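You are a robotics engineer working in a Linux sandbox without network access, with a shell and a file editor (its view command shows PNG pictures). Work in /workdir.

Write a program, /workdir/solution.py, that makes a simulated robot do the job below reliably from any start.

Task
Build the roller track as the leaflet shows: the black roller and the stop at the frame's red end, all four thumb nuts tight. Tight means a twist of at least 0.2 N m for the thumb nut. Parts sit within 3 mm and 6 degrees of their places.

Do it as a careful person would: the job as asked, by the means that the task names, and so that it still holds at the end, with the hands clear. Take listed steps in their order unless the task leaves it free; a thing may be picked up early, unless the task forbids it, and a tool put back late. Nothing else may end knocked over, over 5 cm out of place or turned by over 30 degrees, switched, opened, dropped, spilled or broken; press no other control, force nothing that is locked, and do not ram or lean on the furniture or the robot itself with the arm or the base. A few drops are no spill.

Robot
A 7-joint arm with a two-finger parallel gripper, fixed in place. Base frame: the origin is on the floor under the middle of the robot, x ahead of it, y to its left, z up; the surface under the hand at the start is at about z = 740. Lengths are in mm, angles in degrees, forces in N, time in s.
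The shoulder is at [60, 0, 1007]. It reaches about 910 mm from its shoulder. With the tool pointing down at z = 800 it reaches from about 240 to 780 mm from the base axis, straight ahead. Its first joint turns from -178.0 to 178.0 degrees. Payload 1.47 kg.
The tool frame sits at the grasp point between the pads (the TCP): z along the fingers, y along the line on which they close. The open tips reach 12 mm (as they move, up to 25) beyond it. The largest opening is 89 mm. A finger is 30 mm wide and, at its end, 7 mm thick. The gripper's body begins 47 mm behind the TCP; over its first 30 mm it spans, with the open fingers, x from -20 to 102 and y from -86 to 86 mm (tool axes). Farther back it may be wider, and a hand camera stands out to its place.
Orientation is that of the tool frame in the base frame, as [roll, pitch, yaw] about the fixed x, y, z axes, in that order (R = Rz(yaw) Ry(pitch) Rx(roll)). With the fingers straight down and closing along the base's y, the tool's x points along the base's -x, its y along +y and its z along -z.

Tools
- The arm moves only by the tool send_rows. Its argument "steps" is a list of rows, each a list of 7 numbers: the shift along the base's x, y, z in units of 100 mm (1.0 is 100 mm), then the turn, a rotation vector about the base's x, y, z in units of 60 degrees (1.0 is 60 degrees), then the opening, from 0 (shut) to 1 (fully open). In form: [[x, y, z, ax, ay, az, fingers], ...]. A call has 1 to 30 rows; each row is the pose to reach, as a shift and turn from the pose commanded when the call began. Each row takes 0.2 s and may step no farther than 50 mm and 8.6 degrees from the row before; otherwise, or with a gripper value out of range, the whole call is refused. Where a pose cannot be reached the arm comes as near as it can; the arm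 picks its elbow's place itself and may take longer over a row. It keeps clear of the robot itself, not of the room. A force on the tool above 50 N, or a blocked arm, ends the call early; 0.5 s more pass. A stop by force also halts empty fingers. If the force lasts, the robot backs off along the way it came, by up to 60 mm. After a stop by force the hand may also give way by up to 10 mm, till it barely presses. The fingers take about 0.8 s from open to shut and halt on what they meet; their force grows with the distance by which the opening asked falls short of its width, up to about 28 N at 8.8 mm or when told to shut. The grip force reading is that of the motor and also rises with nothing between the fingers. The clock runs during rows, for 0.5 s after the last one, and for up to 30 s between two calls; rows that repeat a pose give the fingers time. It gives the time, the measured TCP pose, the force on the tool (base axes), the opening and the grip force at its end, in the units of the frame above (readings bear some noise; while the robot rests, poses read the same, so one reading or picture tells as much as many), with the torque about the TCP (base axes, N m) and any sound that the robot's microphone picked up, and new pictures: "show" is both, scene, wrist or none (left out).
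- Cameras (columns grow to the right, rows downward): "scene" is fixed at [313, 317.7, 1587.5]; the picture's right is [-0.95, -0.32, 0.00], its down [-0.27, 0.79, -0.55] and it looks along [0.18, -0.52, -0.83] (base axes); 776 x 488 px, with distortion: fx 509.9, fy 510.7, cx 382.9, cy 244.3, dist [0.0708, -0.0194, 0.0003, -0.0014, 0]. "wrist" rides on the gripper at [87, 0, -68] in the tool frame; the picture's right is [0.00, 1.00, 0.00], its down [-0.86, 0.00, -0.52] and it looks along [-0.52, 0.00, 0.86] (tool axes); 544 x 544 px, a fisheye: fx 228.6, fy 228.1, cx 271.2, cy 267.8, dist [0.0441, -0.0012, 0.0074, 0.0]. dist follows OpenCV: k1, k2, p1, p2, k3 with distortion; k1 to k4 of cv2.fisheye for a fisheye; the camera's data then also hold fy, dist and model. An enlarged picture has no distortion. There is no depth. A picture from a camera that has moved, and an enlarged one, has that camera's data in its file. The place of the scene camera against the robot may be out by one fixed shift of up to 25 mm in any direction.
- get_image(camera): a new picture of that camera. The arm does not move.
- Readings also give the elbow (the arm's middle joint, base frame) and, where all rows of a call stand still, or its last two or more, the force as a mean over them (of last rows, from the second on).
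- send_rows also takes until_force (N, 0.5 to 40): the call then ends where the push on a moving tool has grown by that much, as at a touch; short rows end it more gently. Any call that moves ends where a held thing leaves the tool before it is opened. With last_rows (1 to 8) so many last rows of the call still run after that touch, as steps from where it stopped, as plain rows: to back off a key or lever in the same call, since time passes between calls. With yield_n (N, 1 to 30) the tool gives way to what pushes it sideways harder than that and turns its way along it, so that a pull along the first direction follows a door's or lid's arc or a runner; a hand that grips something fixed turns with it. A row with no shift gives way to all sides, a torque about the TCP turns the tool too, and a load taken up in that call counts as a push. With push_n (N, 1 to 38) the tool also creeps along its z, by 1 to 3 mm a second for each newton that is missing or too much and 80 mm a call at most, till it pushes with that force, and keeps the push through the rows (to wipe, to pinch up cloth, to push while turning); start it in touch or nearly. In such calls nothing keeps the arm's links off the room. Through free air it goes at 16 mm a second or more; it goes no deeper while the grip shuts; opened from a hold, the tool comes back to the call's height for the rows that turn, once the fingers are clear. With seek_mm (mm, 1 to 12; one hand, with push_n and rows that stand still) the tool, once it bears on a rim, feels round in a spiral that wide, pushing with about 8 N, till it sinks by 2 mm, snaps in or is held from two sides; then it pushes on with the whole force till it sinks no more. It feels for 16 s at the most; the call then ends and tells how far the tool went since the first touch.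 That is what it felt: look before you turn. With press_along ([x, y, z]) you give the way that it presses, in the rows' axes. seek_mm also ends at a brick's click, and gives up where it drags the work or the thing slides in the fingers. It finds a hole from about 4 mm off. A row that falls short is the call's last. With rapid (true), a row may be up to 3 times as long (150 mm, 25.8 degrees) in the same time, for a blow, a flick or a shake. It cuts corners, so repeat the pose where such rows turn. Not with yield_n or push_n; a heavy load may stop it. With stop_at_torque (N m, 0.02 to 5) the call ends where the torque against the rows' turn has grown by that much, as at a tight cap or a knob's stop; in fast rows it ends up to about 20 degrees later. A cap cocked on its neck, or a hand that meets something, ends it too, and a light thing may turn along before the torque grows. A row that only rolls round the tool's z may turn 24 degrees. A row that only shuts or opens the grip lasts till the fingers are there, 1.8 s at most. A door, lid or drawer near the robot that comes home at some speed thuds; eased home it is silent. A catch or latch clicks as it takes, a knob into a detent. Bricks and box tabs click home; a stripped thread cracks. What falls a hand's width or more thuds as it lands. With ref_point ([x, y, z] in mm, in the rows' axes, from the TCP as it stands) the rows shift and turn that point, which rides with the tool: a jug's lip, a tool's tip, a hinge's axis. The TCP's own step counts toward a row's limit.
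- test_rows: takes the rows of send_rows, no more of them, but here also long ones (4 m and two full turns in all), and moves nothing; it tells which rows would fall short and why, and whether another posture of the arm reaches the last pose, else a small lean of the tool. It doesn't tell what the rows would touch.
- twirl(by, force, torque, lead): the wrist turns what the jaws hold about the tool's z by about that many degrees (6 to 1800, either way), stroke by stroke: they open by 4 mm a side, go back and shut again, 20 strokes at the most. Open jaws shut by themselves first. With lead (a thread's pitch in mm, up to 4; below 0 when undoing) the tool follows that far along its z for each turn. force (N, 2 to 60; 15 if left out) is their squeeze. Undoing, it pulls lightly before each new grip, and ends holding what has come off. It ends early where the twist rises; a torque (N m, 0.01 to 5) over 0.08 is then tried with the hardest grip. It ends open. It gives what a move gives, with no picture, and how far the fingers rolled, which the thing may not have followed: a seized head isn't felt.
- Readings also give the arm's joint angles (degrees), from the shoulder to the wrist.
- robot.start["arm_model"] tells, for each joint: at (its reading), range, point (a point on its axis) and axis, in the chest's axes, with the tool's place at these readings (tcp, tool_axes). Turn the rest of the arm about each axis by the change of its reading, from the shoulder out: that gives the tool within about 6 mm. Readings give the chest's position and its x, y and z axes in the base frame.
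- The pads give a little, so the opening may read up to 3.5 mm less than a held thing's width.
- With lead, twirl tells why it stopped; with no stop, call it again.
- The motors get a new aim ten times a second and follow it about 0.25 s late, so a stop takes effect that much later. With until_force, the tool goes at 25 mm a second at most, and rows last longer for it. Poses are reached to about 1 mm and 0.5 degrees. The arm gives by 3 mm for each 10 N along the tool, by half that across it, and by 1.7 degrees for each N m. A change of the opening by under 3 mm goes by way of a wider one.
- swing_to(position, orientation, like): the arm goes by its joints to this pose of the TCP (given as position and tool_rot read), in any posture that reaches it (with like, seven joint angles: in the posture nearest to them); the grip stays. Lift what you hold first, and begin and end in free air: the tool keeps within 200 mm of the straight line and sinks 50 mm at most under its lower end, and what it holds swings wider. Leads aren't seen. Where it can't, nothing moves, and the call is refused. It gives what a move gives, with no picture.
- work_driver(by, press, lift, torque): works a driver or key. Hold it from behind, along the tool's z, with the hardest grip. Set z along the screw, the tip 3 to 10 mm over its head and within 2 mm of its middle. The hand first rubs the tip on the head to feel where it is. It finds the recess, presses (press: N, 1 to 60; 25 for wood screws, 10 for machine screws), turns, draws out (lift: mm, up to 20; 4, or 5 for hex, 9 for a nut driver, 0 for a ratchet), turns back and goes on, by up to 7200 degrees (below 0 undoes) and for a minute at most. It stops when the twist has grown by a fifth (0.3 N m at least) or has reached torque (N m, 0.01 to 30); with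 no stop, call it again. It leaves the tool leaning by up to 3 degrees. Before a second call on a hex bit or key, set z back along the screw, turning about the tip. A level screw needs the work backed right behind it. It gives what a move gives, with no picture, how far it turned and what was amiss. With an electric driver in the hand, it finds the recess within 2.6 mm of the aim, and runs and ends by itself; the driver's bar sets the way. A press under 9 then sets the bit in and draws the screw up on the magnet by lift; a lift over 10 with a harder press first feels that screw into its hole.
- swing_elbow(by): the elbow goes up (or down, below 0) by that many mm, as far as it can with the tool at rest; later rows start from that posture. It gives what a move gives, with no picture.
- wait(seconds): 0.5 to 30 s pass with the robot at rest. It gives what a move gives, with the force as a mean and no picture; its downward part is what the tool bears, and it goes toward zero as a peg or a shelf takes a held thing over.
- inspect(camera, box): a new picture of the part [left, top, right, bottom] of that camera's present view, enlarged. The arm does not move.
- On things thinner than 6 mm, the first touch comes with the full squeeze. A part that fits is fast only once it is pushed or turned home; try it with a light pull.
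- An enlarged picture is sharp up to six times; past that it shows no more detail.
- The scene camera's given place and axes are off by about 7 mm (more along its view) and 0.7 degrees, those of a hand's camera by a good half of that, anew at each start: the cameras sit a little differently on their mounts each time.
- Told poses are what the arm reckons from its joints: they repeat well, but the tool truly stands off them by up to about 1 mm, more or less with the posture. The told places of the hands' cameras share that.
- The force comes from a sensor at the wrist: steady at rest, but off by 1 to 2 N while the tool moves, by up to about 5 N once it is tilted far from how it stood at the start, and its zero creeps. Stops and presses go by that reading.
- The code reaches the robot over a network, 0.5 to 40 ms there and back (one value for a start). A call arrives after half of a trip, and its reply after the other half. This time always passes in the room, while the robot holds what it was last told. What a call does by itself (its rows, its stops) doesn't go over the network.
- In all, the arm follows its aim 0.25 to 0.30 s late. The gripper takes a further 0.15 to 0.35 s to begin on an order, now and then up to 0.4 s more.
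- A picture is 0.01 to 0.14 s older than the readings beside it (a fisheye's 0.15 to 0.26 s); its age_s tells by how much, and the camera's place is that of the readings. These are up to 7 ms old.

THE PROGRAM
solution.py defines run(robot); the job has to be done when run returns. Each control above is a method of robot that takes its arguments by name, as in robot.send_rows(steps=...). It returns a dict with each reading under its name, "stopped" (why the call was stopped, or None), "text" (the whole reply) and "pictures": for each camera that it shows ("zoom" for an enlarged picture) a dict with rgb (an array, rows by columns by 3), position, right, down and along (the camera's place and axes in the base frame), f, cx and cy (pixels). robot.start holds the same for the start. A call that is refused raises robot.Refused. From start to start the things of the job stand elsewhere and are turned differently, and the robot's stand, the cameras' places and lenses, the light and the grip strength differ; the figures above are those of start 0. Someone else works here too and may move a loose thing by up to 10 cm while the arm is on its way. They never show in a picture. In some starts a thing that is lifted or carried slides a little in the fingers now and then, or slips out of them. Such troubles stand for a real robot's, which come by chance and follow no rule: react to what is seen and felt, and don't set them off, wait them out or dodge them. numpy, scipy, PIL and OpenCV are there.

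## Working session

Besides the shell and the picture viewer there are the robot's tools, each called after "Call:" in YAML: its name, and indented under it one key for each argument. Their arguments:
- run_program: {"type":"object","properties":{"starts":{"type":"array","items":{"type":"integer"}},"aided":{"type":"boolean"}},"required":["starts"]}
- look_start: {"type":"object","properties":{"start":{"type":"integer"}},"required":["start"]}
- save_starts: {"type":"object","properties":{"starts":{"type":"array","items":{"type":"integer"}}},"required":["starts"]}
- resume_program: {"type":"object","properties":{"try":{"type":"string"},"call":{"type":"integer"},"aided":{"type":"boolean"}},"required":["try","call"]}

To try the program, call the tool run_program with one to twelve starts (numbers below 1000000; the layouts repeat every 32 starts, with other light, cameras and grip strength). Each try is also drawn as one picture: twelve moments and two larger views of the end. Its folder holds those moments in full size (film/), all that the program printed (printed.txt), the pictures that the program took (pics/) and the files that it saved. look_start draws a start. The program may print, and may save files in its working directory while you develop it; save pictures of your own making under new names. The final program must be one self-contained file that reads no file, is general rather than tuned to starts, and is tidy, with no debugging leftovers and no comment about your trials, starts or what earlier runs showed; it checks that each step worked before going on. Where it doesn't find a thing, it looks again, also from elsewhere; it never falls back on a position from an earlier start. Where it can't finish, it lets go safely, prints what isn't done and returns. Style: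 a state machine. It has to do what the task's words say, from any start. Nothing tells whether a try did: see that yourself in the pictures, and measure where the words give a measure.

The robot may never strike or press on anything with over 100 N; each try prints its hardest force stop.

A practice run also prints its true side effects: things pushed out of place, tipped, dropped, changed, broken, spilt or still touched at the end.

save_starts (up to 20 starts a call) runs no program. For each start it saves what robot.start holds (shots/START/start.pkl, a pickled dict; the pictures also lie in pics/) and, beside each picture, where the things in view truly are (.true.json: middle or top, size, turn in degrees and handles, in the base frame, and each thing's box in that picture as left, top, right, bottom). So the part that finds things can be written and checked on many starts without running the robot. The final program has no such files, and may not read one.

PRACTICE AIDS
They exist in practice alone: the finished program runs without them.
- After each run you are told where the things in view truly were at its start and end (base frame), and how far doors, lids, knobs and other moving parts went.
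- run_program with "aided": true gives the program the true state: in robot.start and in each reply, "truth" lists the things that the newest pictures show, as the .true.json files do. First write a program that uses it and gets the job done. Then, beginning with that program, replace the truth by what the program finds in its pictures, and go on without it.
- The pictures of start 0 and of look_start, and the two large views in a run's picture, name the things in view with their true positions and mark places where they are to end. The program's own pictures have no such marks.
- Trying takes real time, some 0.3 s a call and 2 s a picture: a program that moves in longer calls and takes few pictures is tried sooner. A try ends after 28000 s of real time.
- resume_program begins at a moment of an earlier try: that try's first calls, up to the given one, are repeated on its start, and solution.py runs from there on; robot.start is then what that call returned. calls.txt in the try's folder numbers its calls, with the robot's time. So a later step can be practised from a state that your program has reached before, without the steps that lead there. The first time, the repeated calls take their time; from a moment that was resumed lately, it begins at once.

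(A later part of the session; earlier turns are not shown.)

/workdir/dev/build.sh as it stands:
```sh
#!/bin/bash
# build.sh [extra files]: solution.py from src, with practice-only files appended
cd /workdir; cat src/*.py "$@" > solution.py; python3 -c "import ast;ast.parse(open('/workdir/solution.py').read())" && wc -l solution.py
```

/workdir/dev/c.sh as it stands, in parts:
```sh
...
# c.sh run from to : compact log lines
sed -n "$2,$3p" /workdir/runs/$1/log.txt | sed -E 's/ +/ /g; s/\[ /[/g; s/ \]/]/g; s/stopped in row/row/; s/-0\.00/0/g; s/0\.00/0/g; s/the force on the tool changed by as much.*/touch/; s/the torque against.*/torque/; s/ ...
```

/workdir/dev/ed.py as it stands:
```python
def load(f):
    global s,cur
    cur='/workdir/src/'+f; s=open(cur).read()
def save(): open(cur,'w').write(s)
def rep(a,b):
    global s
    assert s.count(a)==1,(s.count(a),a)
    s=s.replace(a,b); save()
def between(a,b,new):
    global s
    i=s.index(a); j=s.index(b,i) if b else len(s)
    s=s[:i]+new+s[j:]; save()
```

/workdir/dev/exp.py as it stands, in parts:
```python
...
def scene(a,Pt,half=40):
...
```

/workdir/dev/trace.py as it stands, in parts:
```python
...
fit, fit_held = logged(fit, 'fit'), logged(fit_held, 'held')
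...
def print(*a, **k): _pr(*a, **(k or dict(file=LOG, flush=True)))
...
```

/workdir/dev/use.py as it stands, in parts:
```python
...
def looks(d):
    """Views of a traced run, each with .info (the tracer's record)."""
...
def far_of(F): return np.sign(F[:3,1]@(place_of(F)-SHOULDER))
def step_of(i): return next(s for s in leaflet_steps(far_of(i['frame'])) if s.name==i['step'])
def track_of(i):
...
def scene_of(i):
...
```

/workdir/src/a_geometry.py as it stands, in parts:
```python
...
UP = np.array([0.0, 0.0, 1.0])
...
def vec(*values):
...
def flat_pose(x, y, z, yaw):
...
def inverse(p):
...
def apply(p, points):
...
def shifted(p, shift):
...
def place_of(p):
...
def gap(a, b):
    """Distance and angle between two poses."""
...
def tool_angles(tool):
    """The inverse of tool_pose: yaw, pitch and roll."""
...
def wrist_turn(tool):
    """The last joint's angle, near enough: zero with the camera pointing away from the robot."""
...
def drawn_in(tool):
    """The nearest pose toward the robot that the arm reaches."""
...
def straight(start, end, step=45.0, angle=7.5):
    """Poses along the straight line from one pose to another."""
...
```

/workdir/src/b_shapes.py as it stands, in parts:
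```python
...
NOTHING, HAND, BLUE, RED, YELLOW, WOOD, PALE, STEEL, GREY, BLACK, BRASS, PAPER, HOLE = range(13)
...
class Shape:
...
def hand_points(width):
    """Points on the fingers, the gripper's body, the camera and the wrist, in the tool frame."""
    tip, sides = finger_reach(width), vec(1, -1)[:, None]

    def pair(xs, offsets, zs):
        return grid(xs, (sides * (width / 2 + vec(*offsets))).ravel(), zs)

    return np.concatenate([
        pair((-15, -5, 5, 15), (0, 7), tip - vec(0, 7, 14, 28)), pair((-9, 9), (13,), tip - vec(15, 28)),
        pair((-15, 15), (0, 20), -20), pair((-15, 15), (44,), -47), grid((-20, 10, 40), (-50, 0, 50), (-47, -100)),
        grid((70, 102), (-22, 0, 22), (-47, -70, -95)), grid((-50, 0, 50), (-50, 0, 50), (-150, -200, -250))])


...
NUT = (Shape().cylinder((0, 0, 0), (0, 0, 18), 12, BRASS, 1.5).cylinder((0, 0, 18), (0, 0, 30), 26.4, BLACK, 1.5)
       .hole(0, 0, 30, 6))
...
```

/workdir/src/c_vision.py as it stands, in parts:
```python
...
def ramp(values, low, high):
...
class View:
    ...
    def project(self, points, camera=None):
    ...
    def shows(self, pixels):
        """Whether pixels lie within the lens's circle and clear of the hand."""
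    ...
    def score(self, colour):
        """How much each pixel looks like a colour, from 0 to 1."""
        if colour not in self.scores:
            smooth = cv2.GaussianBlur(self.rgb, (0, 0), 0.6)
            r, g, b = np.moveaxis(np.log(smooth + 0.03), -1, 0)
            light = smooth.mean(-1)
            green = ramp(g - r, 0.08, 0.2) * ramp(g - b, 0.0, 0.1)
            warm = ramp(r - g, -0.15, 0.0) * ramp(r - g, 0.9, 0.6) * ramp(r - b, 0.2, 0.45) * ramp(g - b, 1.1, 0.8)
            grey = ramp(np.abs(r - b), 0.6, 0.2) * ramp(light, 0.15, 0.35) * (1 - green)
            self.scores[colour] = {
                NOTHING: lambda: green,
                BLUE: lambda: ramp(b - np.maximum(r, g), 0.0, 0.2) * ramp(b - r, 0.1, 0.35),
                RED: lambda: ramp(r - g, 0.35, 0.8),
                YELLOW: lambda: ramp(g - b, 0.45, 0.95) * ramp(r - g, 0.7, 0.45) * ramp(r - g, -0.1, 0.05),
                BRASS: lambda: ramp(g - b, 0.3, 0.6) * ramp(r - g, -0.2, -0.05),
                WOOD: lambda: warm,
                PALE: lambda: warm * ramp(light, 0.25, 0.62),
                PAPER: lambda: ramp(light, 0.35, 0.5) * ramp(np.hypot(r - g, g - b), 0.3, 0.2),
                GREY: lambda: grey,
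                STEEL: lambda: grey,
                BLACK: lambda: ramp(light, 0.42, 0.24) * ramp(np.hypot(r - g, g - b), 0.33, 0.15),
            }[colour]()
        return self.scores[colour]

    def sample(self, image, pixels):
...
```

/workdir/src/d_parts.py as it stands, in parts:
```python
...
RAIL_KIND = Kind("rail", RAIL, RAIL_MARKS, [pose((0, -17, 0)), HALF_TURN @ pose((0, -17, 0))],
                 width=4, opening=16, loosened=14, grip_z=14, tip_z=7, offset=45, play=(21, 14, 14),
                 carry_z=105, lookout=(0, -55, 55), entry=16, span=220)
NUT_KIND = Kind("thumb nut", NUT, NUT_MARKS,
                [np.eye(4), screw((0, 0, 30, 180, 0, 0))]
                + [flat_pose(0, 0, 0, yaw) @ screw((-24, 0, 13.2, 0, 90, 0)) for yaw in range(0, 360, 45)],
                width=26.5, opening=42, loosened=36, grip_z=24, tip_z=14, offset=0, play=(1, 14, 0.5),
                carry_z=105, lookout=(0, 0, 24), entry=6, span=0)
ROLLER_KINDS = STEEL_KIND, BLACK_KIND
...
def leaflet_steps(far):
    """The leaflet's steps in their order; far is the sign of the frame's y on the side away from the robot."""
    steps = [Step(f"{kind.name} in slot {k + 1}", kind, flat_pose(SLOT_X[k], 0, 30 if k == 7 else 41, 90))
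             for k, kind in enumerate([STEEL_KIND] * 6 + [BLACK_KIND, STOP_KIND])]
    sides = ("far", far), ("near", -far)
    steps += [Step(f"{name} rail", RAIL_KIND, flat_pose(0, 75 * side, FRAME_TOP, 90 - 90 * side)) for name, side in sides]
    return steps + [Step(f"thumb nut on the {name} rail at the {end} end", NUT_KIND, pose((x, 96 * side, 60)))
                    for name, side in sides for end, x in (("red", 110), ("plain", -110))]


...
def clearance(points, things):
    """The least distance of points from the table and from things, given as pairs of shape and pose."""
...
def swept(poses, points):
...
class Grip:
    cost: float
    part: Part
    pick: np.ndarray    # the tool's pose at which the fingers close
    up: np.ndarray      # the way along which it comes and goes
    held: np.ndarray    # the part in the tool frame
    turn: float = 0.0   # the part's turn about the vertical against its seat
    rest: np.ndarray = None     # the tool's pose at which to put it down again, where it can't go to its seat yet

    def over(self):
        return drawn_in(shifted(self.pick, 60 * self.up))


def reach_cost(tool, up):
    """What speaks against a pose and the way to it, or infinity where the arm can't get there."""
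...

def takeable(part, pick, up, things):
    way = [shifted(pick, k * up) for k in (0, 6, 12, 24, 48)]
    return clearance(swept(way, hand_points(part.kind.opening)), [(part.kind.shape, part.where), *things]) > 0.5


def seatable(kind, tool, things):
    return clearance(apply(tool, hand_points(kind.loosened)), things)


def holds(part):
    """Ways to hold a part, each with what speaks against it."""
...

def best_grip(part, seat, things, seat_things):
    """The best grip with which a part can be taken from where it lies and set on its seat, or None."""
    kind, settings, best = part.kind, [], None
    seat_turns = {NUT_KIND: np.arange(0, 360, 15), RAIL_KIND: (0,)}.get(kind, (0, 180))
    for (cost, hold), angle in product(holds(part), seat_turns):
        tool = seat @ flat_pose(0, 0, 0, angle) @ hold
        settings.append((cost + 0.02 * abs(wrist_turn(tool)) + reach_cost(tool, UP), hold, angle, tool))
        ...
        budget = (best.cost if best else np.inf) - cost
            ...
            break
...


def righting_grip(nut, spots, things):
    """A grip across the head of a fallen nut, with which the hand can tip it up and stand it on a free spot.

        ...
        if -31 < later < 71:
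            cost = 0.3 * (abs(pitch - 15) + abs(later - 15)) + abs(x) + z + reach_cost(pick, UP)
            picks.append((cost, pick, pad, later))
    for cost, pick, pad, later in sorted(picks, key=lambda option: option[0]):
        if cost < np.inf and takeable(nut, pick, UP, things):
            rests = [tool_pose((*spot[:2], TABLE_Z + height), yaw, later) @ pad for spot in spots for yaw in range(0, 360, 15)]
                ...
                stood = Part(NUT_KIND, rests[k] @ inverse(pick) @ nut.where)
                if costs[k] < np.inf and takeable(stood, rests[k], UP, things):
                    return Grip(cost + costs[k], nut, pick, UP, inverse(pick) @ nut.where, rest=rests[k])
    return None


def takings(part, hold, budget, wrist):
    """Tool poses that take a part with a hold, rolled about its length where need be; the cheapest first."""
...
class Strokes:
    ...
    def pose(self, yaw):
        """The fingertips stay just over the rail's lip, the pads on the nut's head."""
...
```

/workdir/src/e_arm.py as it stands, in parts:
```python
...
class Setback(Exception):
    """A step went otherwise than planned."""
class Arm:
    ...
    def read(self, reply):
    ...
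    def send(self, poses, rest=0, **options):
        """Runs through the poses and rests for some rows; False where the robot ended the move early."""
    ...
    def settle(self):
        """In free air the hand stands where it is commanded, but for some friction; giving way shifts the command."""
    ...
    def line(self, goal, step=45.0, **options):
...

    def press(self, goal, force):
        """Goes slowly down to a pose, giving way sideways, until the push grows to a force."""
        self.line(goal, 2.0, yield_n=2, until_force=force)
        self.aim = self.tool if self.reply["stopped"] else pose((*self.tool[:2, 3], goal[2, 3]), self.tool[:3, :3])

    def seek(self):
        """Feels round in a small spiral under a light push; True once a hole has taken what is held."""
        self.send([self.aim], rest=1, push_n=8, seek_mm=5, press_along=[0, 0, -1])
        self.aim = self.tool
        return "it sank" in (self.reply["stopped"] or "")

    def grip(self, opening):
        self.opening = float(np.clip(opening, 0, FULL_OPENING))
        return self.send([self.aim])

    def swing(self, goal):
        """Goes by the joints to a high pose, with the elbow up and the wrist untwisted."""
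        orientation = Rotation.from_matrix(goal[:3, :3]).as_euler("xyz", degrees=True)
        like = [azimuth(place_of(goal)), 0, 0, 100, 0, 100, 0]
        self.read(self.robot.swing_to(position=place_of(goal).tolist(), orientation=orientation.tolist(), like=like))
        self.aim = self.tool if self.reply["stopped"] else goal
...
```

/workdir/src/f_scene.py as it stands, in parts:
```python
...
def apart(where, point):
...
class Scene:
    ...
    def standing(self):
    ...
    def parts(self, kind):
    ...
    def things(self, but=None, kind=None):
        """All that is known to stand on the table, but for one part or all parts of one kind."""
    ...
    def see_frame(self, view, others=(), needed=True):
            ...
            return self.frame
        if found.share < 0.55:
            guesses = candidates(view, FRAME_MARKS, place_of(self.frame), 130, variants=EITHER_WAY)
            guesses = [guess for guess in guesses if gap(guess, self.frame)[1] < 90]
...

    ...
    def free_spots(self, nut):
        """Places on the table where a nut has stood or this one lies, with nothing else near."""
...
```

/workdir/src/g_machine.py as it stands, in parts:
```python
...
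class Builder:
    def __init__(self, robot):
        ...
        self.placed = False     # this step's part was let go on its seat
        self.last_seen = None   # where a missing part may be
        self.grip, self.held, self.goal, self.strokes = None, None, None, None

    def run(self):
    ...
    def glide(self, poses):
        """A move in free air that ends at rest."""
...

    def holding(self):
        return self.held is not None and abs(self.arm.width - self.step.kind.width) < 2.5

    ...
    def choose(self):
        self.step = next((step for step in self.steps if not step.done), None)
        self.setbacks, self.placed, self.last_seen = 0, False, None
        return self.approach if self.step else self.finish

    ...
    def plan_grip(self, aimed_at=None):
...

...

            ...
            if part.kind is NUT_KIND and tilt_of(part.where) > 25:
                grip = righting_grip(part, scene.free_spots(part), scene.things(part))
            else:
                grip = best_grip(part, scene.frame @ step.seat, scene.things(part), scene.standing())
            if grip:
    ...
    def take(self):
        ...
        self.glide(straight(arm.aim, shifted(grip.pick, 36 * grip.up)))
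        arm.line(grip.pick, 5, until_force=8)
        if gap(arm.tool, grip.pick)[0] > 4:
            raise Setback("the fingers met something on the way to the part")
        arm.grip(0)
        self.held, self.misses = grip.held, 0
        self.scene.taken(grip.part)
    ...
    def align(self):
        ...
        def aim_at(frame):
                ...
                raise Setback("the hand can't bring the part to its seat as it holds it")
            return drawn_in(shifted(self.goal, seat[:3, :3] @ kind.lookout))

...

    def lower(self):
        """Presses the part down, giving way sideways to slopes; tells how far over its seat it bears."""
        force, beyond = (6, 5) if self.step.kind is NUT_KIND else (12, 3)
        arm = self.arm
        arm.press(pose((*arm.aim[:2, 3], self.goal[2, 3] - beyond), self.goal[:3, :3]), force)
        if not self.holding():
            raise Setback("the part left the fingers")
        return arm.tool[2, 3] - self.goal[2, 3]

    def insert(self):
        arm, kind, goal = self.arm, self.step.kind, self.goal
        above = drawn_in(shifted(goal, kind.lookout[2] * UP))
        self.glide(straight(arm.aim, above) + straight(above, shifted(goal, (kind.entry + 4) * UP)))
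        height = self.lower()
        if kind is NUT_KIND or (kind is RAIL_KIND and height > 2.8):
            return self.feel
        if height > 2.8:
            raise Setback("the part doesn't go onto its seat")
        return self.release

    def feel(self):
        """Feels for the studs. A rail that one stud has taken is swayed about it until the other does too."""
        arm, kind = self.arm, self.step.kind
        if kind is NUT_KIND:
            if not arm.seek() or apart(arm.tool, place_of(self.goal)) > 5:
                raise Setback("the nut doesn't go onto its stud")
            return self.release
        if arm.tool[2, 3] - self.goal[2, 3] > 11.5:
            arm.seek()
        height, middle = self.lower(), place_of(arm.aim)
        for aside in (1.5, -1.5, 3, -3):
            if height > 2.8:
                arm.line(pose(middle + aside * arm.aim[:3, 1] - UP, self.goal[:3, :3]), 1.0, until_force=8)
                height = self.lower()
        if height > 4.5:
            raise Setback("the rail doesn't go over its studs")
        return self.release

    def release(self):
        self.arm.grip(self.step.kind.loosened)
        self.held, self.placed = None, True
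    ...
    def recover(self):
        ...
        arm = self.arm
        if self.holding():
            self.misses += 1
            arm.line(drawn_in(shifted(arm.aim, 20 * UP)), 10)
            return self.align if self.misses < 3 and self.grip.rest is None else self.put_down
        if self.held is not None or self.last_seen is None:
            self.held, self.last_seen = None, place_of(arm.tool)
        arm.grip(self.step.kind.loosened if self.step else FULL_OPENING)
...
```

```bash
cd /workdir; cat > /tmp/t2.py <<'E'
exec(open('/workdir/dev/use.py').read())
for d,k in (('019_start0',38),('019_start23',40),('019_start3',51),('019_start6',38),('019_start7',46)):
    v=looks(d)[k]; i=v.info; F=i['frame']; far=far_of(F)
    print(d,i['state'],i['step'])
    def col(p):
        px=v.project(apply(F,np.array([p],float))); 
        if not v.shows(px)[0]: return 'hid'
        r,g,b=np.log(v.sample(cv2.GaussianBlur(v.rgb,(0,0),.6),px)[0]+.03); return '(%.2f %.2f %.2f)'%(r-g,g-b,np.exp(g)-.03)
    print(' rail',*[col((x,far*103,54)) for x in (-165,-130,-80,-40,40,80,165)])
    print(' side',*[col((x,far*111,25)) for x in (-165,-130,-80,-40,40,80,165)])
    print(' tabl',*[col((x,far*125,0)) for x in (-165,-130,-80,-40,40,80,165)])
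    R=i['fixtures']['rack']
v=looks('019_start0')[7]; F=v.info['fixtures']['rack']
print('wood',*[col(p) for p in ((79,26,30),(-79,26,30),(87,26,15),(-87,26,15),(0,26,4),(79,-130,30),(-79,130,30))])
E
python3 /tmp/t2.py
```

```text
019_start0 align thumb nut on the far rail at the red end
 rail (-0.01 0.23 1.00) (0.01 0.24 0.96) (0.03 0.30 0.91) (0.05 0.40 0.84) (0.11 0.72 0.73) (0.12 0.82 0.66) (0.16 1.23 0.45)
 side (-0.25 0.07 0.28) (-0.29 -0.03 0.29) (-0.31 -0.06 0.26) (-0.31 -0.05 0.26) (-0.36 -0.11 0.22) (-0.39 -0.14 0.21) (-0.42 -0.17 0.18)
 tabl (-0.17 0.08 0.77) (-0.17 0.08 0.74) (-0.20 0.10 0.63) (-0.21 0.10 0.58) (-0.24 0.14 0.52) (-0.25 0.14 0.48) (-0.29 0.18 0.40)
019_start23 align thumb nut on the far rail at the red end
 rail hid hid (0.11 0.45 0.87) hid (0.13 0.75 0.77) hid (0.19 1.33 0.48)
 side hid (-0.09 0.19 0.51) (-0.08 0.21 0.37) (-0.12 0.22 0.31) (-0.16 0.17 0.28) hid (-0.22 0.16 0.25)
 tabl (-0.18 0.10 0.68) (-0.19 0.09 0.62) (-0.21 0.11 0.51) (-0.21 0.12 0.51) (-0.25 0.15 0.49) hid (-0.31 0.20 0.41)
019_start3 align thumb nut on the far rail at the plain end
 rail (0.19 1.33 0.46) (0.21 1.34 0.54) hid (0.12 0.73 0.86) (0.11 0.54 0.92) (0.15 0.77 0.65) (0.05 0.29 0.77)
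 side (-0.34 -0.07 0.24) (-0.39 -0.06 0.24) (-0.33 -0.10 0.28) (-0.18 0.05 0.47) (-0.12 0.09 0.62) (-0.24 -0.03 0.36) (-0.21 -0.01 0.42)
 tabl (-0.27 0.17 0.45) (-0.27 0.15 0.48) (-0.24 0.12 0.56) (-0.22 0.10 0.58) (-0.21 0.12 0.66) (-0.18 0.09 0.66) (-0.19 0.09 0.81)
019_start6 approach thumb nut on the far rail at the red end
 rail hid hid hid hid hid hid hid
 side hid hid hid hid hid hid hid
 tabl hid hid hid hid hid hid hid
019_start7 align thumb nut on the far rail at the red end
 rail (0.11 1.09 0.56) (0.12 1.17 0.51) (0.12 1.19 0.52) (0.13 1.39 0.51) (0.13 1.25 0.48) (0.13 1.20 0.49) (0.08 0.84 0.70)
 side (-0.32 0.07 0.24) (-0.33 -0.07 0.18) (-0.35 -0.11 0.17) (-0.26 -0.03 0.18) (-0.30 -0.08 0.17) (-0.41 -0.16 0.17) (-0.39 -0.14 0.21)
 tabl (-0.29 0.21 0.34) (-0.29 0.20 0.31) (-0.28 0.21 0.27) (-0.28 0.21 0.25) (-0.28 0.23 0.24) (-0.30 0.20 0.31) (-0.27 0.15 0.55)
wood (0.08 0.40 0.53) (0.15 0.49 0.39) (0.01 0.35 0.45) (0.12 0.34 0.22) (-0.07 0.05 0.17) hid hid
```

```bash
cd /workdir; grep -H "Setback.*left the tool" runs/01[0-9]_*/log.txt | sed 's/stopped in//; s/: the held.*//' | cut -c6-; for f in runs/01[0-9]_*/log.txt; do grep -H -A3 '== align' $f | grep 'held [A-Z_]* q' | awk -F'moved \\(' '{split($2,a," "); if (a[3]>3||a[3]<-3||a[1]>4||a[1]<-4) print $1, $2}' | sed -E 's/ +/ /g; s/\(.*\) ([^)]*\))/\1/' | cut -c6-120; done
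```

```text
016_start2/log.txt:Setback at steel roller in slot 5:  row 7
016_start3/log.txt:Setback at steel roller in slot 5:  row 7
016_start7/log.txt:Setback at thumb nut on the far rail at the red end:  row 2
017_start23/log.txt:<run_path>.Setback:  row 5
019_start3/log.txt:Setback at steel roller in slot 1:  row 9
019_start6/log.txt:Setback at thumb nut on the far rail at the plain end:  row 5
016_start11/log.txt- held RAIL q0.88 s78 0.4 -0.7 3.9 | 1.03 1.61 0.26) 0.0s
016_start2/log.txt- held STEEL_ROLLER q0.83 s46 -15.5 -0.2 10.4 | 0.01 14.02 0.03) 0.5s
016_start2/log.txt- held RAIL q0.62 s32 19.5 -0.8 2.5 | 0.06 0.07 0.09) 1.2s
016_start23/log.txt- held RAIL q0.91 s78 -3.0 -0.5 5.4 | 0.68 1.36 0.34) 0.0s
016_start3/log.txt- held STEEL_ROLLER q0.71 s46 -16.5 -2.1 -5.7 | 0.02 10.96 0.09) 1.0s
016_start7/log.txt- held STOP q0.92 s52 0.5 0.2 -17.7 | 0.59 -0.37 -0.14) 0.0s
016_start7/log.txt- held RAIL q0.93 s73 -0.1 -0.2 -7.1 | 0.43 -0.75 -0.32) 0.0s
016_start7/log.txt- held RAIL q0.88 s67 0.2 -0.5 3.4 | 0.52 1.43 0.33) 0.0s
016_start7/log.txt- held NUT q0.60 s10 4.0 -0.7 20.8 | 0.04 19.27 -0.00) 0.5s
019_start3/log.txt- held STEEL_ROLLER q0.80 s64 0.1 -0.3 -4.8 | -0.00 1.32 -0.01) 0.0s
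019_start3/log.txt- held RAIL q0.98 s79 -0.1 0.3 -6.1 | 0.00 -0.02 0.01) 0.0s
019_start3/log.txt- held RAIL q0.99 s96 -0.7 -0.1 -3.9 | 0.01 -0.50 0.06) 0.0s
```

```bash
cd /workdir; cp -r src /tmp/src_019; cat > /tmp/e.py <<'E'
exec(open('/workdir/dev/ed.py').read())
load('b_shapes.py')
rep("pair((-9, 9), (13,), tip - vec(15, 28)),\n        pair((-15, 15), (0, 20), -20),","pair((-9, 9), (13,), tip - vec(15, 28)),\n        pair((-15, 15), (17,), -8), pair((-15, 15), (0, 22), -20),")
load('c_vision.py')
rep("""                YELLOW: lambda: ramp(g - b, 0.45, 0.95) * ramp(r - g, 0.7, 0.45) * ramp(r - g, -0.1, 0.05),
""","""                YELLOW: lambda: ramp((g - b) * glare, 0.45, 0.95) * ramp(r - g, 0.7, 0.45) * ramp(r - g, -0.1, 0.03),
""")
rep("""            light = smooth.mean(-1)
""","""            light = smooth.mean(-1)
            glare = 1 + 2.2 * ramp(light, 0.55, 0.95)
""")
load('f_scene.py')
rep("""        if found.share < 0.55:
            guesses""","""        distance, angle = gap(found.where, self.frame)
        if found.share < (0.4 if distance < 5 and angle < 1.5 else 0.55):
            guesses""")
load('d_parts.py')
rep("""carry_z=105, lookout=(0, 0, 24), entry=6""","""carry_z=105, lookout=(0, -30, 30), entry=6""")
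rep("""NUT_KIND, pose((x, 96 * side, 60)))""","""NUT_KIND, flat_pose(x, 96 * side, 60, 90 - 90 * far))""")
between("def takeable(","def seatable(",'''def squeeze_cost(part, pick, up, things):
    """What speaks against the room that the open hand has on its way to a part; infinity where there is none."""
    way = [shifted(pick, k * up) for k in (0, 6, 12, 24, 48)]
    room = clearance(swept(way, hand_points(part.kind.opening)), [(part.kind.shape, part.where), *things])
    return 3 * max(6 - room, 0) if room > 0.5 else np.inf


''')
between("def best_grip(","def righting_grip(",'''def best_grip(part, seat, things, seat_things, shunned):
    """The best grip with which a part can be taken from where it lies and set on its seat, or None."""
    kind, settings, best, least = part.kind, [], None, np.inf
    seat_turns = {NUT_KIND: np.arange(0, 360, 15), RAIL_KIND: (0,)}.get(kind, (0, 180))
    for (cost, hold), angle in product(holds(part), seat_turns):
        tool = seat @ flat_pose(0, 0, 0, angle) @ hold
        settings.append((cost + 0.02 * abs(wrist_turn(tool)) + reach_cost(tool, UP), hold, angle, tool))
    for cost, hold, angle, tool in sorted(settings, key=lambda setting: setting[0]):
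        if cost < least and seatable(kind, tool, seat_things) > 0.5:
            for extra, pick, up in takings(part, hold, least - cost, wrist_turn(tool)):
                total = cost + extra + shun_cost(pick, shunned)
                total += squeeze_cost(part, pick, up, things) if total < least else 0
                if total < least:
                    best, least = Grip(part, pick, up, inverse(hold), angle), total
    return best


''')
rep("def righting_grip(nut, spots, things):","def righting_grip(nut, spots, things, shunned):")
rep("+ abs(x) + z + reach_cost(pick, UP)","+ abs(x) + z + reach_cost(pick, UP) + shun_cost(pick, shunned)")
rep("cost < np.inf and takeable(nut, pick, UP, things):","cost + squeeze_cost(nut, pick, UP, things) < np.inf:")
rep("costs[k] < np.inf and takeable(stood, rests[k], UP, things):","costs[k] < np.inf and squeeze_cost(stood, rests[k], UP, things) < np.inf:")
rep("Grip(cost + costs[k], nut,","Grip(nut,")
rep("""    cost: float
    part: Part""","""    part: Part""")
rep("def seatable(",'''def shun_cost(pick, shunned):
    """Speaks against a grip that is much like one that has failed."""
    return 30 * sum(gap(pick, other)[0] < 12 and gap(pick, other)[1] < 20 for other in shunned)


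def seatable(''')
load('g_machine.py')
rep("""        self.last_seen = None   # where a missing part may be
""","""        self.last_seen = None   # where a missing part may be
        self.shunned = []       # grips that have failed in this step
""")
rep("self.setbacks, self.placed, self.last_seen = 0, False, None","self.setbacks, self.placed, self.last_seen, self.shunned = 0, False, None, []")
rep("righting_grip(part, scene.free_spots(part), scene.things(part))","righting_grip(part, scene.free_spots(part), scene.things(part), self.shunned)")
rep("scene.things(part), scene.standing())","scene.things(part), scene.standing(), self.shunned)")
rep("""    def holding(self):
        return self.held is not None and abs(self.arm.width - self.step.kind.width) < 2.5""","""    def holding(self):
        return self.held is not None and -2.5 < self.arm.width - self.step.kind.width < 5""")
rep("""        arm.line(grip.pick, 5, until_force=8)
""","""        self.shunned.append(grip.pick)
        arm.line(grip.pick, 5, until_force=8)
""")
rep("""            return drawn_in(shifted(self.goal, seat[:3, :3] @ kind.lookout))""","""            return drawn_in(shifted(self.goal, seat[:3, :3] @ kind.lookout + 12 * self.misses * UP))""")
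between("    def lower(self):","    def release(self):",'''    def lower(self):
        """Presses the part down, giving way sideways to slopes; tells how far over its seat it bears."""
        force, beyond = (6, 5) if self.step.kind is NUT_KIND else (12, 9)
        arm = self.arm
        touched = arm.press(pose((*arm.aim[:2, 3], self.goal[2, 3] - beyond), self.goal[:3, :3]), force)
        if not self.holding():
            raise Setback("the part left the fingers")
        if not touched:
            raise Setback("the part doesn't meet its seat")
        return arm.tool[2, 3] - self.goal[2, 3]

    def insert(self):
        arm, kind, goal = self.arm, self.step.kind, self.goal
        above = drawn_in(shifted(goal, kind.lookout[2] * UP))
        self.glide(straight(arm.aim, above) + straight(above, shifted(goal, (kind.entry + 4) * UP)))
        height = self.lower()
        if kind in (NUT_KIND, RAIL_KIND) and height > 2.8:
            return self.feel
        if height > 5:
            raise Setback("the part doesn't go onto its seat")
        return self.release

    def feel(self):
        """Feels for the studs. A rail that one stud has taken is swayed about it until the other does too."""
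        arm, kind = self.arm, self.step.kind
        if kind is NUT_KIND:
            caught = arm.seek()
            if not caught or self.lower() < -4 or apart(arm.tool, place_of(self.goal)) > 5:
                raise Setback("the nut doesn't go onto its stud")
            return self.release
        if arm.tool[2, 3] - self.goal[2, 3] > 11.5:
            arm.seek()
        height, middle = self.lower(), place_of(arm.aim)
        for aside in (1.5, -1.5, 3, -3):
            if height > 2.8:
                arm.line(pose(middle + aside * arm.aim[:3, 1] - UP, self.goal[:3, :3]), 1.0, until_force=8)
                height = self.lower()
        if height > 4.5:
            raise Setback("the rail doesn't go over its studs")
        return self.release

''')
rep("""            arm.line(drawn_in(shifted(arm.aim, 20 * UP)), 10)
            return""","""            if not arm.ease_up(22) and gap(arm.tool, self.goal)[0] < 15:
                return self.release
            return""")
rep("""        self.held, self.misses = grip.held, 0""","""        self.held, self.misses, self.goal = grip.held, 0, grip.pick""")
load('e_arm.py')
between("    def press(","    def grip(",'''    def press(self, goal, force):
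        """Goes slowly down to a pose, giving way sideways; True where the push grew to the force on the way."""
        self.line(goal, 2.0, yield_n=2, until_force=force)
        self.aim = self.tool if self.reply["stopped"] else pose((*self.tool[:2, 3], goal[2, 3]), self.tool[:3, :3])
        return bool(self.reply["stopped"]) or self.tool[2, 3] > goal[2, 3] + 2

    def ease_up(self, height):
        """Draws the hand up with a light pull; False where what it holds is fast."""
        self.line(drawn_in(shifted(self.aim, height * UP)), 4.0, yield_n=2, until_force=10)
        self.settle()
        return not self.reply["stopped"]

    def seek(self):
        """Feels round in a small spiral under a light push; True where a hole has taken what is held."""
        start = self.tool
        self.send([self.aim], rest=1, push_n=8, seek_mm=5, press_along=[0, 0, -1])
        self.aim = self.tool
        return "it sank" in (self.reply["stopped"] or "") or gap(start, self.tool)[0] < 1.2

''')
E
python3 /tmp/e.py; grep -n "takeable" src/*.py; grep -h "yield_n=2 until_for=12" runs/019_*/log.txt | grep -vc STOP;  grep -h "yield_n=2 until_for=12" runs/019_*/log.txt | grep -c STOP; grep -h "yield_n=2 until_for=12" runs/019_*/log.txt | sed -E 's/.*e \[([^]]*)\] F \[([^]]*)\].* S[0-9]+ *(STOP)?.*/\1 | \2 | \3/' | awk '{print $3, $7, $9}' | sort -n | tr '\n' ';'
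```

```text
78
4
0.9 1.9 ;1. 1.6 ;1.4 1.8 ;1.6 0.8 ;1.6 3. ;1.6 3.7 ;1.7 1.4 ;1.7 1.7 ;1.7 1.9 ;1.7 2. ;1.7 2.1 ;1.7 2.9 ;1.8 1.9 ;1.8 2.7 ;1.8 3. ;1.8 3. ;1.8 4.1 ;1.9 1.8 ;1.9 2.7 ;1.9 3.4 ;1.9 3.5 ;1.9 5.3 ;2. 2. ;2. 2.2 ;2. 2.9 ;2. 3.1 ;2. 3.2 ;2. 3.3 ;2. 3.9 ;2. 4. ;2. 4.1 ;2.1 2.1 ;2.1 2.9 ;2.1 3.3 ;2.2 2.4 ;2.2 2.5 ;2.2 2.7 ;2.2 3.3 ;2.2 4. ;2.2 4.4 ;2.2 4.6 ;2.3 1.8 ;2.3 2.1 ;2.3 3.2 ;2.3 3.4 ;2.3 4.7 ;2.4 2.1 ;2.4 2.6 ;2.4 3.4 ;2.5 2. ;2.5 2.4 ;2.5 3.1 ;2.5 3.2 ;2.5 3.8 ;2.5 4.6 ;2.6 4.6 ;2.6 5.8 ;2.7 11.4 ;2.7 3.3 ;2.8 4.5 ;2.9 2.3 ;2.9 5.1 ;3. 1.9 ;3. 4.6 ;3.1 2.2 ;3.1 4.3 ;3.1 4.6 ;3.2 5.6 ;3.2 6.3 ;3.3 6.9 ;3.4 0.5 STOP;3.4 2.6 ;3.4 3.4 ;3.4 6. ;3.4 7.1 ;3.5 5.7 ;3.6 5. ;3.6 6.1 ;4. 7.7 ;6.2 1.8 STOP;6.3 0.1 STOP;6.7 1. STOP;
```

```bash
cd /workdir; grep -A1 '== align' runs/019_start2/log.txt | grep '#' | sed -E 's/.*F \[([^]]*)\].*/\1/' | awk '{printf "%s ",$3}'; cat > /tmp/e.py <<'E'
exec(open('/workdir/dev/ed.py').read())
load('g_machine.py')
rep("""        self.held, self.misses, self.goal = grip.held, 0, grip.pick""","""        self.held, self.misses = grip.held, 0""")
rep("""            caught = arm.seek()
            if not caught or self.lower() < -4 or apart(arm.tool, place_of(self.goal)) > 5:""","""            caught, height = arm.seek(), self.lower()
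            if not caught or height < -4 or apart(arm.tool, place_of(self.goal)) > 5:""")
between("        if self.holding():\n            self.misses += 1","        if self.held is not None or self.last_seen",'''        if self.holding():
            self.misses += 1
            if arm.ease_up(22):
                return self.align if self.misses < 3 and self.grip.rest is None else self.put_down
            self.placed = self.holding() and gap(arm.tool @ self.held, self.scene.frame @ self.step.seat)[0] < 15
''')
load('e_arm.py')
rep("4.0, yield_n=2, until_force=10)","4.0, yield_n=2, until_force=7)")
E
python3 /tmp/e.py; cat > /tmp/t3.py <<'E'
exec(open('/workdir/dev/use.py').read())
for d in ('019_start0','019_start23','019_start3','019_start6','019_start7'):
    out=[]
    for v in looks(d):
        i=v.info
        if i['state']=='align' and 'nut' in i['step']:
            f=fit(v,track_of(i),i['frame'],(20,20,1,.1,.1,6),[(NUT,v.tool@i['held'])]); out.append('%.2f/%.0f'%(f.share,f.support))
    print(d,*out[:8])
# planning time and choice
for d in ('019_start5','019_start23','019_start11'):
    V=looks(d); seen=set()
    for v in V:
        i=v.info
        if i['state']=='approach' and i['step'] not in seen:
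            seen.add(i['step']); S=scene_of(i); st=step_of(i); t=time.process_time()
            p=min(S.parts(st.kind),key=lambda p:gap(p.where,v.tool)[0])
            g=best_grip(p,S.frame@st.seat,S.things(p),S.standing(),[])
            print(d[4:],i['step'][:28],'%.1fs'%(time.process_time()-t),np.round(tool_angles(v.tool)),g and (np.round(tool_angles(g.pick)),round(squeeze_cost(p,g.pick,g.up,S.things(p)),1)))
E
python3 /tmp/t3.py
```

```text
-1.7 -1.7 -1.6 -1.7 -1.7 -1.6 -1.6 -0.8 -2. -1.9 -0.7 -0.5 -0.6 -0.4 019_start0 0.66/195 0.65/186
019_start23 0.60/38 0.66/46 0.61/40 0.54/30 0.54/29 0.55/30 0.55/31 0.60/38
019_start3 0.78/254 0.66/182 0.69/195 0.71/208 0.55/66 0.50/54 0.55/65 0.55/64
019_start6 0.67/158 0.87/246 0.77/214 0.80/228 0.83/232 0.96/156
019_start7 0.75/234 0.70/153 0.82/158 0.72/118 0.67/84 0.73/120 0.73/100 0.68/103
start5 steel roller in slot 1 0.1s [88. -0. -0.] (array([88.,  0., -0.]), 0)
start5 steel roller in slot 2 0.1s [88. -0. -0.] (array([88.,  0., -0.]), 0)
start5 steel roller in slot 3 0.1s [88. -0. -0.] (array([88.,  0., -0.]), 0)
start5 steel roller in slot 4 0.1s [87.  0.  0.] (array([88.,  0., -0.]), 0)
start5 steel roller in slot 5 0.1s [87.  0.  0.] (array([88.,  0., -0.]), 0)
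start5 steel roller in slot 6 0.1s [88.  0.  0.] (array([88.,  0., -0.]), 0)
start5 black roller in slot 7 0.1s [88.  0.  0.] (array([88.,  0., -0.]), 0)
start5 stop in slot 8 0.1s [-6. 10. -0.] (array([-6., 10., -0.]), 0)
start5 far rail 0.2s [ 1.  0. -0.] (array([ 1., -0., -0.]), np.float64(10.0))
start5 near rail 0.2s [-179.    0.   -0.] (array([-179.,    0.,   -0.]), np.float64(10.0))
start5 thumb nut on the far rail at 0.0s [-33.  -0.   0.] (array([-33.,   0.,  -0.]), 0)
start5 thumb nut on the far rail at 0.0s [-43.   0.   0.] (array([-43.,  -0.,   0.]), 0)
start5 thumb nut on the near rail a 0.0s [-49.   0.  -0.] (array([-49.,  -0.,  -0.]), 0)
start5 thumb nut on the near rail a 0.7s [-53.   0.  -0.] (array([-158.,   -0.,    0.]), 0)
start23 steel roller in slot 1 0.1s [118.   0.  -0.] (array([118.,   0.,  -0.]), 0)
start23 steel roller in slot 2 0.1s [118.   0.   0.] (array([118.,   0.,  -0.]), 0)
start23 steel roller in slot 3 0.1s [118.   0.   0.] (array([118.,   0.,  -0.]), 0)
start23 steel roller in slot 4 0.1s [118.   0.  -0.] (array([118.,   0.,  -0.]), 0)
start23 steel roller in slot 5 0.1s [118.   0.  -0.] (array([118.,   0.,  -0.]), 0)
start23 steel roller in slot 6 0.1s [118.   0.   0.] (array([118.,   0.,  -0.]), 0)
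start23 black roller in slot 7 0.1s [118.   5.   0.] (array([118.,   5.,  -0.]), 0)
start23 stop in slot 8 0.8s [ 58.  15. -28.] (array([ 58.,  15., -28.]), np.float64(8.2))
start23 far rail 0.3s [46. 30.  0.] (array([46., 30.,  0.]), np.float64(9.9))
start23 near rail 1.7s [45. 30. -8.] (array([45., 30., -8.]), np.float64(12.0))
start23 thumb nut on the far rail at 0.0s [28. 30. -0.] (array([28., 30., -0.]), 0)
start11 steel roller in slot 1 0.1s [174.   0.   0.] (array([174.,   0.,  -0.]), 0)
start11 steel roller in slot 2 0.1s [174.   0.  -0.] (array([174.,   0.,  -0.]), 0)
start11 steel roller in slot 3 0.1s [174.   1.   0.] (array([174.,   0.,  -0.]), 0)
start11 steel roller in slot 4 0.1s [174.   0.   0.] (array([174.,   0.,  -0.]), 0)
start11 steel roller in slot 5 0.1s [174.  -0.  -0.] (array([174.,   0.,  -0.]), 0)
start11 steel roller in slot 6 0.1s [174.   0.   0.] (array([174.,   0.,  -0.]), 0)
start11 black roller in slot 7 0.1s [174.  -0.  -0.] (array([174.,   0.,  -0.]), 0)
start11 stop in slot 8 0.8s [90. 30. -8.] (array([90., 30., -8.]), 0)
start11 far rail 0.5s [89. 10.  0.] (array([89., 10.,  0.]), np.float64(10.0))
start11 near rail 1.8s [ 91.  15. -28.] (array([ 91.,  15., -24.]), np.float64(12.0))
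```

```bash
cd /workdir; dev/build.sh dev/trace.py
```

```text
1708 solution.py
```

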